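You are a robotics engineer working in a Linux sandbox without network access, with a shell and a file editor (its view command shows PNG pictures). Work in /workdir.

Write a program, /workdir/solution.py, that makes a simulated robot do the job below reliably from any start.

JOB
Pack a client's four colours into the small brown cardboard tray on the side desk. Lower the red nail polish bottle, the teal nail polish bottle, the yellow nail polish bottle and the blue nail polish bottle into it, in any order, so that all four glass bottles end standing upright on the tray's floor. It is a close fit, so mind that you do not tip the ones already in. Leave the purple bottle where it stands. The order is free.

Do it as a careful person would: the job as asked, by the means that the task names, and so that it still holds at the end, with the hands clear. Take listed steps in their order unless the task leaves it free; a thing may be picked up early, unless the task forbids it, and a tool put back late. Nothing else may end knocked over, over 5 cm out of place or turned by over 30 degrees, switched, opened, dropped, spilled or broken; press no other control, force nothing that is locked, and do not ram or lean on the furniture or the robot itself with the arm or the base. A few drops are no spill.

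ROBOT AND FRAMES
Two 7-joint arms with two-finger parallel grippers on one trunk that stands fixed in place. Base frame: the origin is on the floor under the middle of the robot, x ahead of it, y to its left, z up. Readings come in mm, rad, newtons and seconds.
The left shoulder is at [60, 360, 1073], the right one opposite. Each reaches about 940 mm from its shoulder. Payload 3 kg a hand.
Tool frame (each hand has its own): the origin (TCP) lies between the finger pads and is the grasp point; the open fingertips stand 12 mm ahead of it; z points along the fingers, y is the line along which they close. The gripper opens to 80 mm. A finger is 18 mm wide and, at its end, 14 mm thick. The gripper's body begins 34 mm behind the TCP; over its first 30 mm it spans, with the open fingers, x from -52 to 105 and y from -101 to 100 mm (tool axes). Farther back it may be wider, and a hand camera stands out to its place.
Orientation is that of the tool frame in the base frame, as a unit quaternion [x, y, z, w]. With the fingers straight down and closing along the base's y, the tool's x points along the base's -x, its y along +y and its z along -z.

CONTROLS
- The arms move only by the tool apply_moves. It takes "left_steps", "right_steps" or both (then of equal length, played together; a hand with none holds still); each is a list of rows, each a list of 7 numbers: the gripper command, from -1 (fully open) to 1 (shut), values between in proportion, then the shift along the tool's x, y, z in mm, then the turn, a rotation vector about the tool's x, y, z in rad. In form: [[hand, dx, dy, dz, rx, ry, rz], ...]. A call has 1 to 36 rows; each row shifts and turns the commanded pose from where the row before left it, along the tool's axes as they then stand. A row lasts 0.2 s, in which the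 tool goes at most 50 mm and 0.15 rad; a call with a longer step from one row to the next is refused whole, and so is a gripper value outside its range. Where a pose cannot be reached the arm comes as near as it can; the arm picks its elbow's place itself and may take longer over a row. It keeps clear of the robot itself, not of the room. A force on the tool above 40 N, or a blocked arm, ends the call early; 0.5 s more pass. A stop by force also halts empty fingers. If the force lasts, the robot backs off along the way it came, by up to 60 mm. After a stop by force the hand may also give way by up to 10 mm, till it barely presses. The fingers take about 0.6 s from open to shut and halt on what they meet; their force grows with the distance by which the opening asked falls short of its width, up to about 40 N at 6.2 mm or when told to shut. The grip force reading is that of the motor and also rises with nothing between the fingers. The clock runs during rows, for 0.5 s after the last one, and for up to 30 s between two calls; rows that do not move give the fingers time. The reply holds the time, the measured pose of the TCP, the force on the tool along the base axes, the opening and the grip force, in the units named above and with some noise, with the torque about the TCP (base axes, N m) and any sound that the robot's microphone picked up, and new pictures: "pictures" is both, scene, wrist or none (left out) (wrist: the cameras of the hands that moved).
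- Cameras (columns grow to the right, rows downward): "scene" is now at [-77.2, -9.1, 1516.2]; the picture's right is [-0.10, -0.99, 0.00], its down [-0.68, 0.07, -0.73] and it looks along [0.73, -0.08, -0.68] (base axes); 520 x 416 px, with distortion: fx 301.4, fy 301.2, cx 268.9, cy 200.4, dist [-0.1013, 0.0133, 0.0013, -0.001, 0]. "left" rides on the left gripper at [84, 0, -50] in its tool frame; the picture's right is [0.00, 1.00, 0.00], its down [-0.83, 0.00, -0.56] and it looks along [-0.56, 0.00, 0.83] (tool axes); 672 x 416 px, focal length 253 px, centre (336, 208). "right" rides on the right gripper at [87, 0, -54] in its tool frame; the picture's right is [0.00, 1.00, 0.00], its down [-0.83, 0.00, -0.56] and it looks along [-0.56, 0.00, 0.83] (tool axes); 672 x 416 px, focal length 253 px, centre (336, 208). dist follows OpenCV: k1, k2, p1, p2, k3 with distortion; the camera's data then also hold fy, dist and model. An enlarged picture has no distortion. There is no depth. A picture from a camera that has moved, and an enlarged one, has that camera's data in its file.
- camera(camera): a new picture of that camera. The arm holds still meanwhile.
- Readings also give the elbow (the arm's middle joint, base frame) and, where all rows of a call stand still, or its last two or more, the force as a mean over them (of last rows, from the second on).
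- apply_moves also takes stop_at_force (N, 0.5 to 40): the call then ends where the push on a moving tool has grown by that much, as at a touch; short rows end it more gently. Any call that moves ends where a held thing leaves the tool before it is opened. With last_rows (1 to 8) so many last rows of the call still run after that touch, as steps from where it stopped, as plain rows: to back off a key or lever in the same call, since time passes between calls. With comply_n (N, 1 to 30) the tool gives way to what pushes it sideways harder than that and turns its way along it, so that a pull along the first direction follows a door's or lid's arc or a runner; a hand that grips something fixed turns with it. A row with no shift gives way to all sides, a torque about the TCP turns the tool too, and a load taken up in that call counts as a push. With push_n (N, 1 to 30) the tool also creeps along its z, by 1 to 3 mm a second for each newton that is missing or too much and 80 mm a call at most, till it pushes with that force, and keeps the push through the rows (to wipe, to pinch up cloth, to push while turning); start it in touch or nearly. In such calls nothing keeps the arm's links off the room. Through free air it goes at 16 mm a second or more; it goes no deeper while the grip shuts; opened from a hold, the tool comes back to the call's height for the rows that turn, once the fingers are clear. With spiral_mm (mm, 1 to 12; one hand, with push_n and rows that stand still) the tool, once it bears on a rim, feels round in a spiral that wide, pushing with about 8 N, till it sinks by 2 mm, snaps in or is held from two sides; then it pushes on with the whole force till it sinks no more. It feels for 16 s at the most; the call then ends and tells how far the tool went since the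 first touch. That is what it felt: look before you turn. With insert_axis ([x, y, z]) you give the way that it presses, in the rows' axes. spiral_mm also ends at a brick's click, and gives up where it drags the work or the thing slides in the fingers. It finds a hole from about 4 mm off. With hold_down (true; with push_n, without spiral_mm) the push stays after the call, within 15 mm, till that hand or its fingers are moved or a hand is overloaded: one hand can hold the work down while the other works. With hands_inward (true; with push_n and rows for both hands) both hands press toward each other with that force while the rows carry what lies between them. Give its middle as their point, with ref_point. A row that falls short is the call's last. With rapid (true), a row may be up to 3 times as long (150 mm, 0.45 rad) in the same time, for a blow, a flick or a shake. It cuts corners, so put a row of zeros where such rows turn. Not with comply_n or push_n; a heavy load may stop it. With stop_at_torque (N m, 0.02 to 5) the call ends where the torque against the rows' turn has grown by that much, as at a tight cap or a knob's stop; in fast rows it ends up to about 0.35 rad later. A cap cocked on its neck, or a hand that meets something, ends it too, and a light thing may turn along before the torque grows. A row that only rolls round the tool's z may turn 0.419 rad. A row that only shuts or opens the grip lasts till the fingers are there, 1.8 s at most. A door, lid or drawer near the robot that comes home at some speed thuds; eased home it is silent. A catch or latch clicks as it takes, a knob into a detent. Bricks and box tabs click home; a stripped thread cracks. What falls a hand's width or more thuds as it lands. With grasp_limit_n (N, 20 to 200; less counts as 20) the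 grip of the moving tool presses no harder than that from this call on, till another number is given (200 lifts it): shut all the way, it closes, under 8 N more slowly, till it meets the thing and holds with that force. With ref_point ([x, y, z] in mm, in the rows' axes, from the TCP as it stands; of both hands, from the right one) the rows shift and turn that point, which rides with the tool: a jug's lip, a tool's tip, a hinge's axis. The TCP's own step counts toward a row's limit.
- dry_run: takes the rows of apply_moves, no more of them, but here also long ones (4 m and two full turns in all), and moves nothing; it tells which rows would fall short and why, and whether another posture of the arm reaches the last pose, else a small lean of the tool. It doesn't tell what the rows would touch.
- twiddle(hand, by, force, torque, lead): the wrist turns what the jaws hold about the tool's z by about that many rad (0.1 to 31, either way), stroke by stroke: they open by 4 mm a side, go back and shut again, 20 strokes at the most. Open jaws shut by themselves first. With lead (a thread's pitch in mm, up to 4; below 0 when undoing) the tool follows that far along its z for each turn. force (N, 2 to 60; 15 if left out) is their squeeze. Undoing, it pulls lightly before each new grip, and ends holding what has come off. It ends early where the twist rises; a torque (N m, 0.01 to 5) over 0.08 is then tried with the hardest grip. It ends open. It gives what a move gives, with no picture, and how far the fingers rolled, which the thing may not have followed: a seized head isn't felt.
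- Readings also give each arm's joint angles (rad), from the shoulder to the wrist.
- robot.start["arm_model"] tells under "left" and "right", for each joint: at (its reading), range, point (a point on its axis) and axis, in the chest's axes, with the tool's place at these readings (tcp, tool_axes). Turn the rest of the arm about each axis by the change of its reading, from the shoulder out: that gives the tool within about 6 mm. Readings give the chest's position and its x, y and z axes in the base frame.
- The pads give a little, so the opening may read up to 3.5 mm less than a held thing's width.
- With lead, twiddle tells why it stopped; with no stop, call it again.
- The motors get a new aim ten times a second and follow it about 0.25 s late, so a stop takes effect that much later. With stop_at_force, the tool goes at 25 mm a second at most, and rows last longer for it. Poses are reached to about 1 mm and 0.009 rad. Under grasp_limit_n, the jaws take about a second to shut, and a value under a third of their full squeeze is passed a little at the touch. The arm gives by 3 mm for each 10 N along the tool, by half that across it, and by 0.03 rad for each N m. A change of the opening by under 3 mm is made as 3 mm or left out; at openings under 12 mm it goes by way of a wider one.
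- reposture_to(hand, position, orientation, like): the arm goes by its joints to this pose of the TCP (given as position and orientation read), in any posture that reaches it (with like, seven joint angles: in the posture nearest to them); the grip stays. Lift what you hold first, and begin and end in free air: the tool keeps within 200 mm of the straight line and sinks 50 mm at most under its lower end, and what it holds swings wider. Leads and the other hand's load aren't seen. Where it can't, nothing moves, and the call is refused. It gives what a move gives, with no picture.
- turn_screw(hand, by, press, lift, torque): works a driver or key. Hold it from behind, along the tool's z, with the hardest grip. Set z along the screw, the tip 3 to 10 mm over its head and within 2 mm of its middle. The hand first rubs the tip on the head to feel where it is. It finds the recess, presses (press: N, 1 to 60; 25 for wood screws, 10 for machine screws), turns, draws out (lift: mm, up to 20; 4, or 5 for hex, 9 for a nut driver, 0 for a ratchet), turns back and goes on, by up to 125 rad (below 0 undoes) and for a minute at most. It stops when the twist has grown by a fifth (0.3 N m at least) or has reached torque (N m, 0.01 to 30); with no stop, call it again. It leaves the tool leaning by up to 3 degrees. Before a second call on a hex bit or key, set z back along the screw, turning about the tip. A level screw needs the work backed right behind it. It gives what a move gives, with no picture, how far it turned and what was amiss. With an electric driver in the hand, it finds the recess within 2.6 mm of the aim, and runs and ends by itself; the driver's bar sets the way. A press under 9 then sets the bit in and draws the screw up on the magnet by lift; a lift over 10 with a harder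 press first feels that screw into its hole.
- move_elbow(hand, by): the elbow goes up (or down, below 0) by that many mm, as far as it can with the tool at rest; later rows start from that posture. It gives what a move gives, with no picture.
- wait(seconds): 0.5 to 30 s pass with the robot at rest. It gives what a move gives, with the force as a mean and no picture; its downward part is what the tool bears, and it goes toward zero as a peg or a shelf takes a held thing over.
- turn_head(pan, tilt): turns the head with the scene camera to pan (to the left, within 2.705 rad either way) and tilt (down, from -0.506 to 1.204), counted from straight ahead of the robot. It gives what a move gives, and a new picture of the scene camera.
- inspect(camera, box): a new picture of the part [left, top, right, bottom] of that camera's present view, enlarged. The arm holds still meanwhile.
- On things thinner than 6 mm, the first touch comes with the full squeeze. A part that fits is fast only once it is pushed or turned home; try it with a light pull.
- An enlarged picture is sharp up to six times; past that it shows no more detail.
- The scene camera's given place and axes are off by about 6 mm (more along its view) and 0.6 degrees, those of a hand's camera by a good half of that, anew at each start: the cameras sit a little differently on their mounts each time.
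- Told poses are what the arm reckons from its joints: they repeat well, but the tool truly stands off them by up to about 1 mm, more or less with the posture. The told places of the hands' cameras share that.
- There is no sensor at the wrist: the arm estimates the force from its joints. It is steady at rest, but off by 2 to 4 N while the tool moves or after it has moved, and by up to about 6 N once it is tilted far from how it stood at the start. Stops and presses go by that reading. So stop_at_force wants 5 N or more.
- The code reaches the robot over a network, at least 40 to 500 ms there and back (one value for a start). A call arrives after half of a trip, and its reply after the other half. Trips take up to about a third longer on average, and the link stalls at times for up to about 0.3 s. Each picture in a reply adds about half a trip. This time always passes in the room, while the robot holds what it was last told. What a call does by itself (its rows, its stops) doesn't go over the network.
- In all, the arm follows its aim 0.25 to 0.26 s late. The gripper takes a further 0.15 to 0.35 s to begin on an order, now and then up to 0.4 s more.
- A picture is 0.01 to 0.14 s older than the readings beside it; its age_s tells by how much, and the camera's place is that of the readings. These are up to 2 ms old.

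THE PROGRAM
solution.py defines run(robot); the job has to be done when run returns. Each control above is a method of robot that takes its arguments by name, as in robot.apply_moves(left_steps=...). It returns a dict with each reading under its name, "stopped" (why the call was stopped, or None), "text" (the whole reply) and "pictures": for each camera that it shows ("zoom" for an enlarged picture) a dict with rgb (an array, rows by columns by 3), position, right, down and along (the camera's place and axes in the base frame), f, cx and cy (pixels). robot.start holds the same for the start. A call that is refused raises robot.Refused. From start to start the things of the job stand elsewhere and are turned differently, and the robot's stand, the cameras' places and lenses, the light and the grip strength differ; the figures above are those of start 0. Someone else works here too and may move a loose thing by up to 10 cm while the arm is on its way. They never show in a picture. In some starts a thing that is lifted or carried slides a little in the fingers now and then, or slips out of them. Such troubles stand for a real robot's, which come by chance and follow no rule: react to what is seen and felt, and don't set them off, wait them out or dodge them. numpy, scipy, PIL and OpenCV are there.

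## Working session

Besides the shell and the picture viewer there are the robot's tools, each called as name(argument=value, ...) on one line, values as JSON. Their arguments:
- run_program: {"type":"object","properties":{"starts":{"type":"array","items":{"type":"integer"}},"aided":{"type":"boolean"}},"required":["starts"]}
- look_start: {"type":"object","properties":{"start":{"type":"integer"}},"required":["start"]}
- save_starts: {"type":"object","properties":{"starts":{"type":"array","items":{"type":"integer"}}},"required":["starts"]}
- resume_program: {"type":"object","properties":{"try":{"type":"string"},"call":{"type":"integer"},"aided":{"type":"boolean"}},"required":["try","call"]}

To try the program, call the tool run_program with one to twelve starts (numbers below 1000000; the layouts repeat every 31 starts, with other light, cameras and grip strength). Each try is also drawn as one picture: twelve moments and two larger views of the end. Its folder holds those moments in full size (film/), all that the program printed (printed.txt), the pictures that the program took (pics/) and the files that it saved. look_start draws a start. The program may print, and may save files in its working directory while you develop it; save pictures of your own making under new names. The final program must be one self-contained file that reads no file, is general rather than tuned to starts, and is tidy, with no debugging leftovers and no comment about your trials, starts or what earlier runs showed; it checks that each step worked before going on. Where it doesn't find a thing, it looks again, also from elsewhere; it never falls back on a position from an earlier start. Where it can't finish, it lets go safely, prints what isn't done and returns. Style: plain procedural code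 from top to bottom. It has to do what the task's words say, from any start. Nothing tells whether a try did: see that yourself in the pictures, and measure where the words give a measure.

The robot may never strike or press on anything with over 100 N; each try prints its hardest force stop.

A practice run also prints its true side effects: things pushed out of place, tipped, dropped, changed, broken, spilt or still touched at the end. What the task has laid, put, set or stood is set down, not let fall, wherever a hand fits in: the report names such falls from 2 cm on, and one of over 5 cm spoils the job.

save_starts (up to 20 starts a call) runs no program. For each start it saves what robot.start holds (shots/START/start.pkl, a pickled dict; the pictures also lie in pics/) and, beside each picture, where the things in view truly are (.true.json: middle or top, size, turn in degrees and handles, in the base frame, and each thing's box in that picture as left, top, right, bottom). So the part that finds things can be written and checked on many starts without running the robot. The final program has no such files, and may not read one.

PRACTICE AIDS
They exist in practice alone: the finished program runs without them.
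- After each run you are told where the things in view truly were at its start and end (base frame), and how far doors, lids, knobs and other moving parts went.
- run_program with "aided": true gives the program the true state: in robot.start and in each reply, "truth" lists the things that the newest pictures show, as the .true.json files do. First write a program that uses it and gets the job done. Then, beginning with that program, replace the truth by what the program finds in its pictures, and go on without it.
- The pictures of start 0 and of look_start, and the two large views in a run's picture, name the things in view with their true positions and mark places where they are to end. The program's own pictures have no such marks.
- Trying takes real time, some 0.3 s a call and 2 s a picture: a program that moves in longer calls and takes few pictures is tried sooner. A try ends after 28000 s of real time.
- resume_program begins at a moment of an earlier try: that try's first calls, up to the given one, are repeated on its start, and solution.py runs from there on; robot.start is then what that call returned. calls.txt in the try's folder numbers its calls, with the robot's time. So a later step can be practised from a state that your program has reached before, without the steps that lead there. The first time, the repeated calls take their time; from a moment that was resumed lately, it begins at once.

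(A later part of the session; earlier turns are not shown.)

View /workdir/slips_a.png

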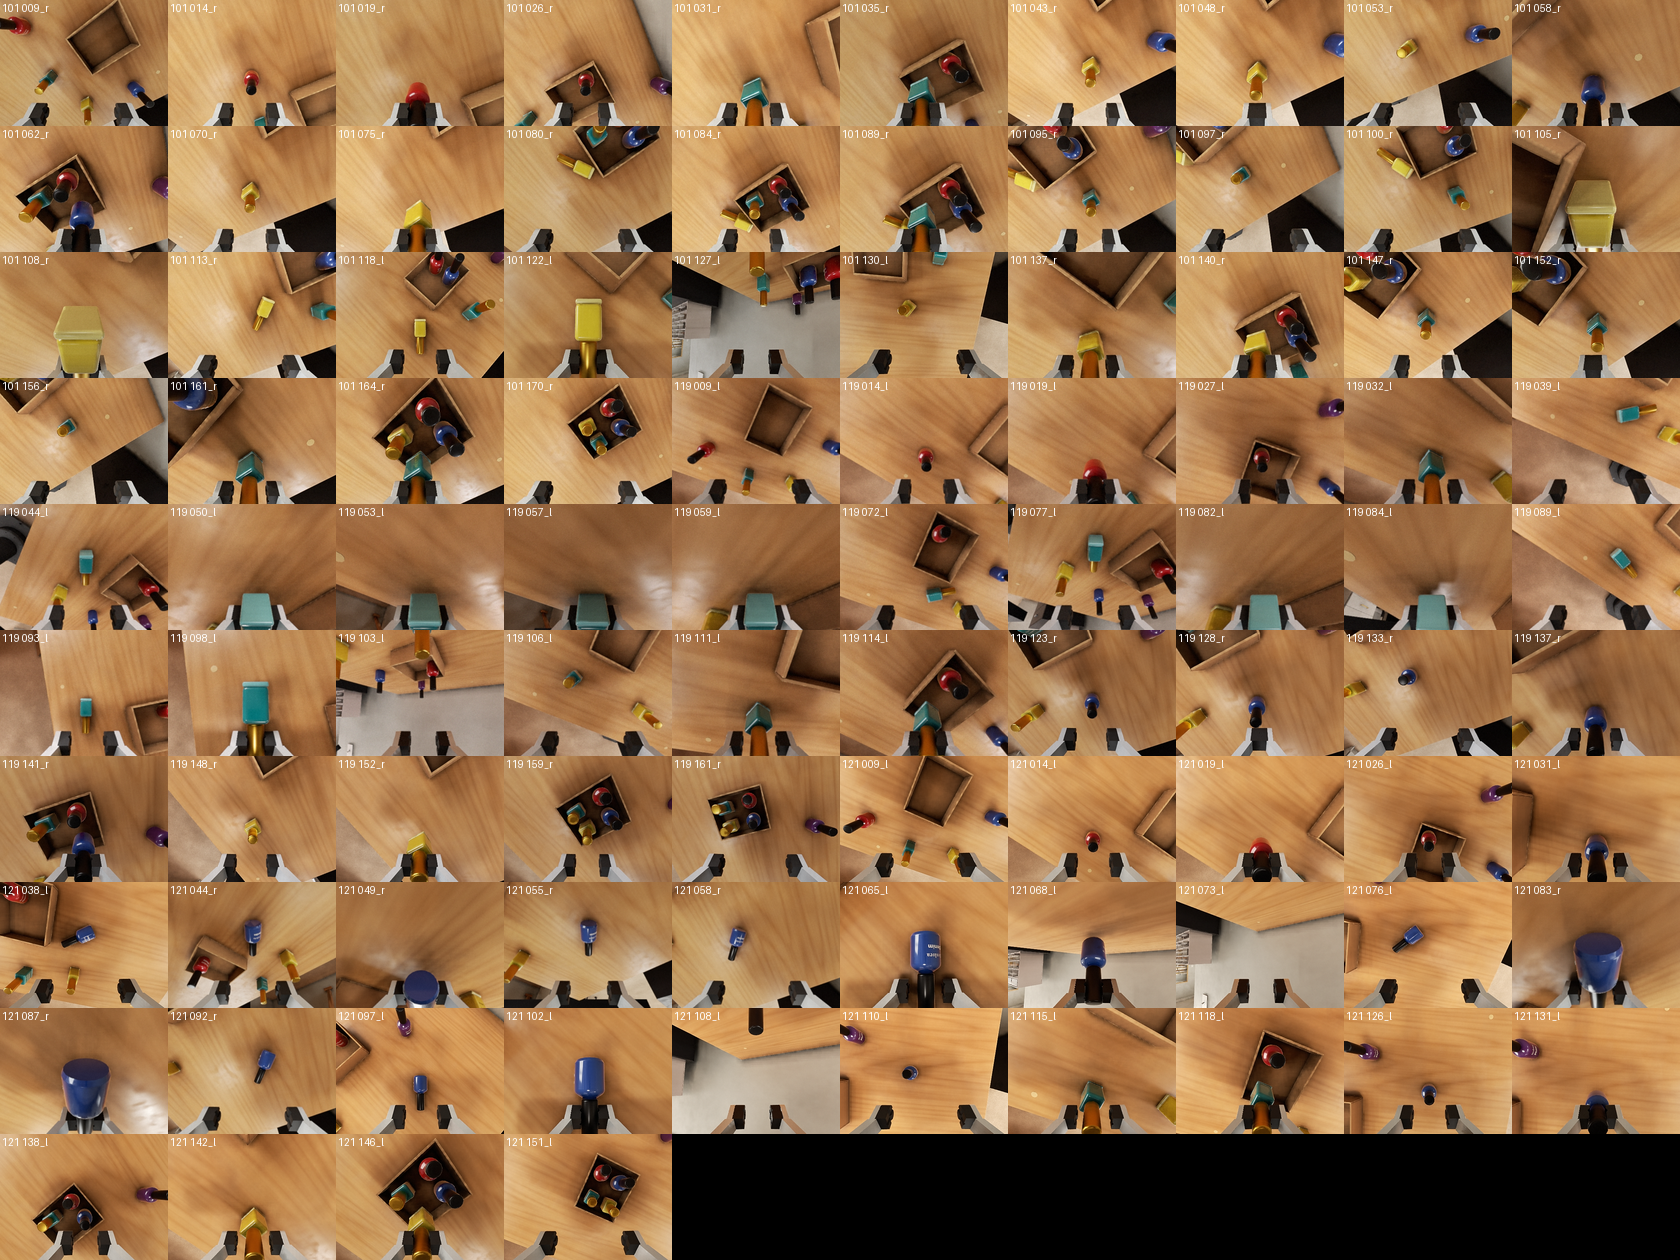

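View /workdir/slips_b.png

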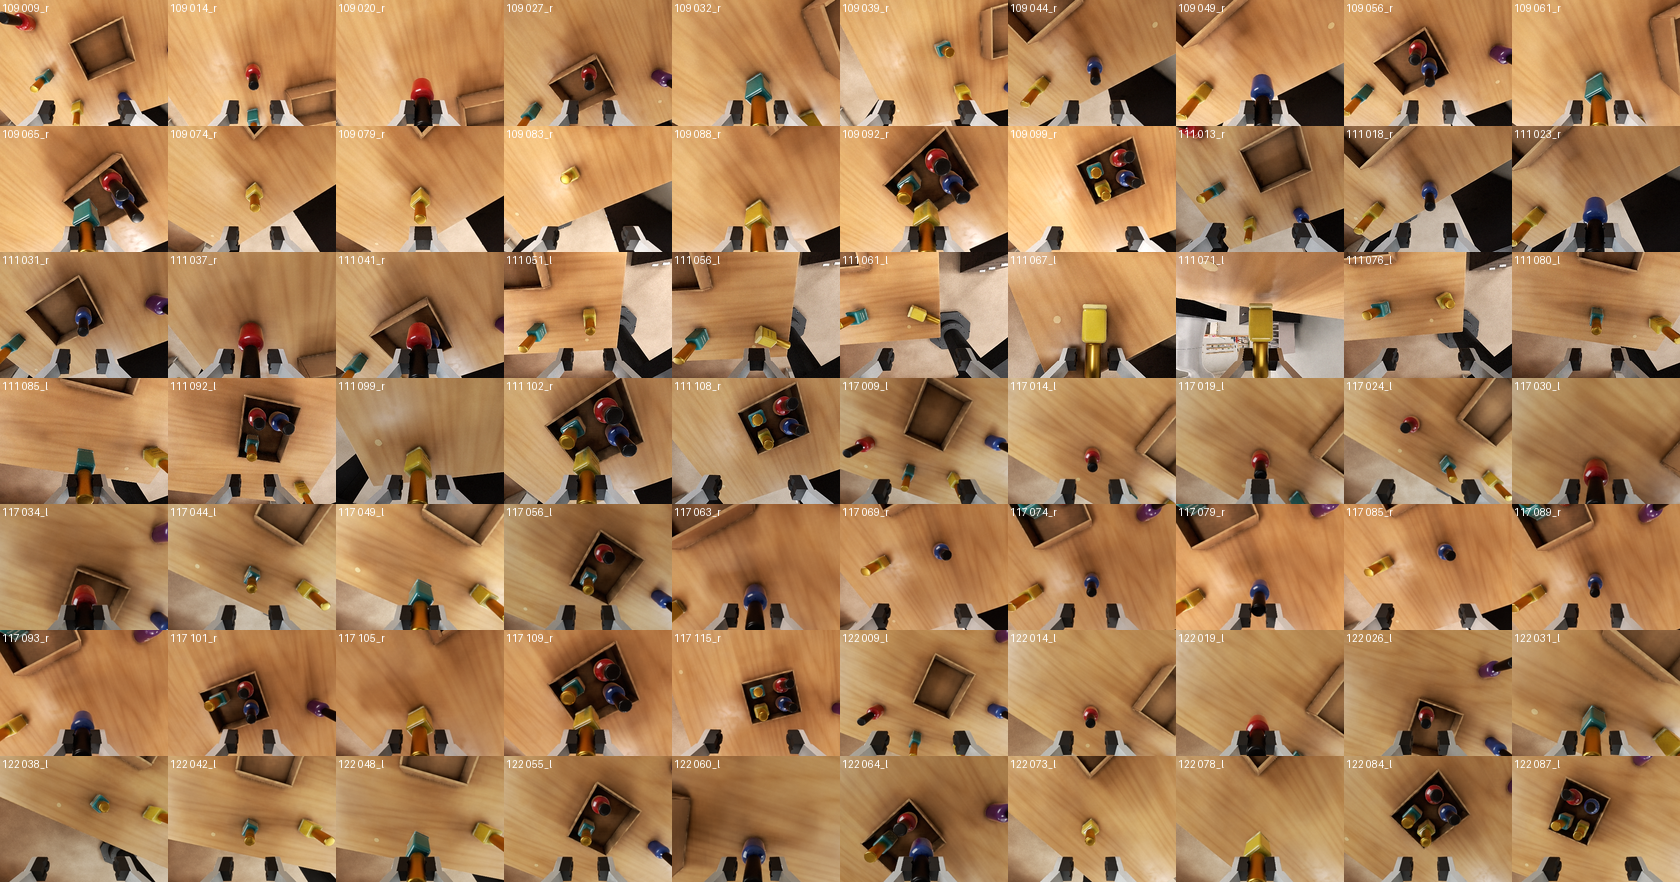

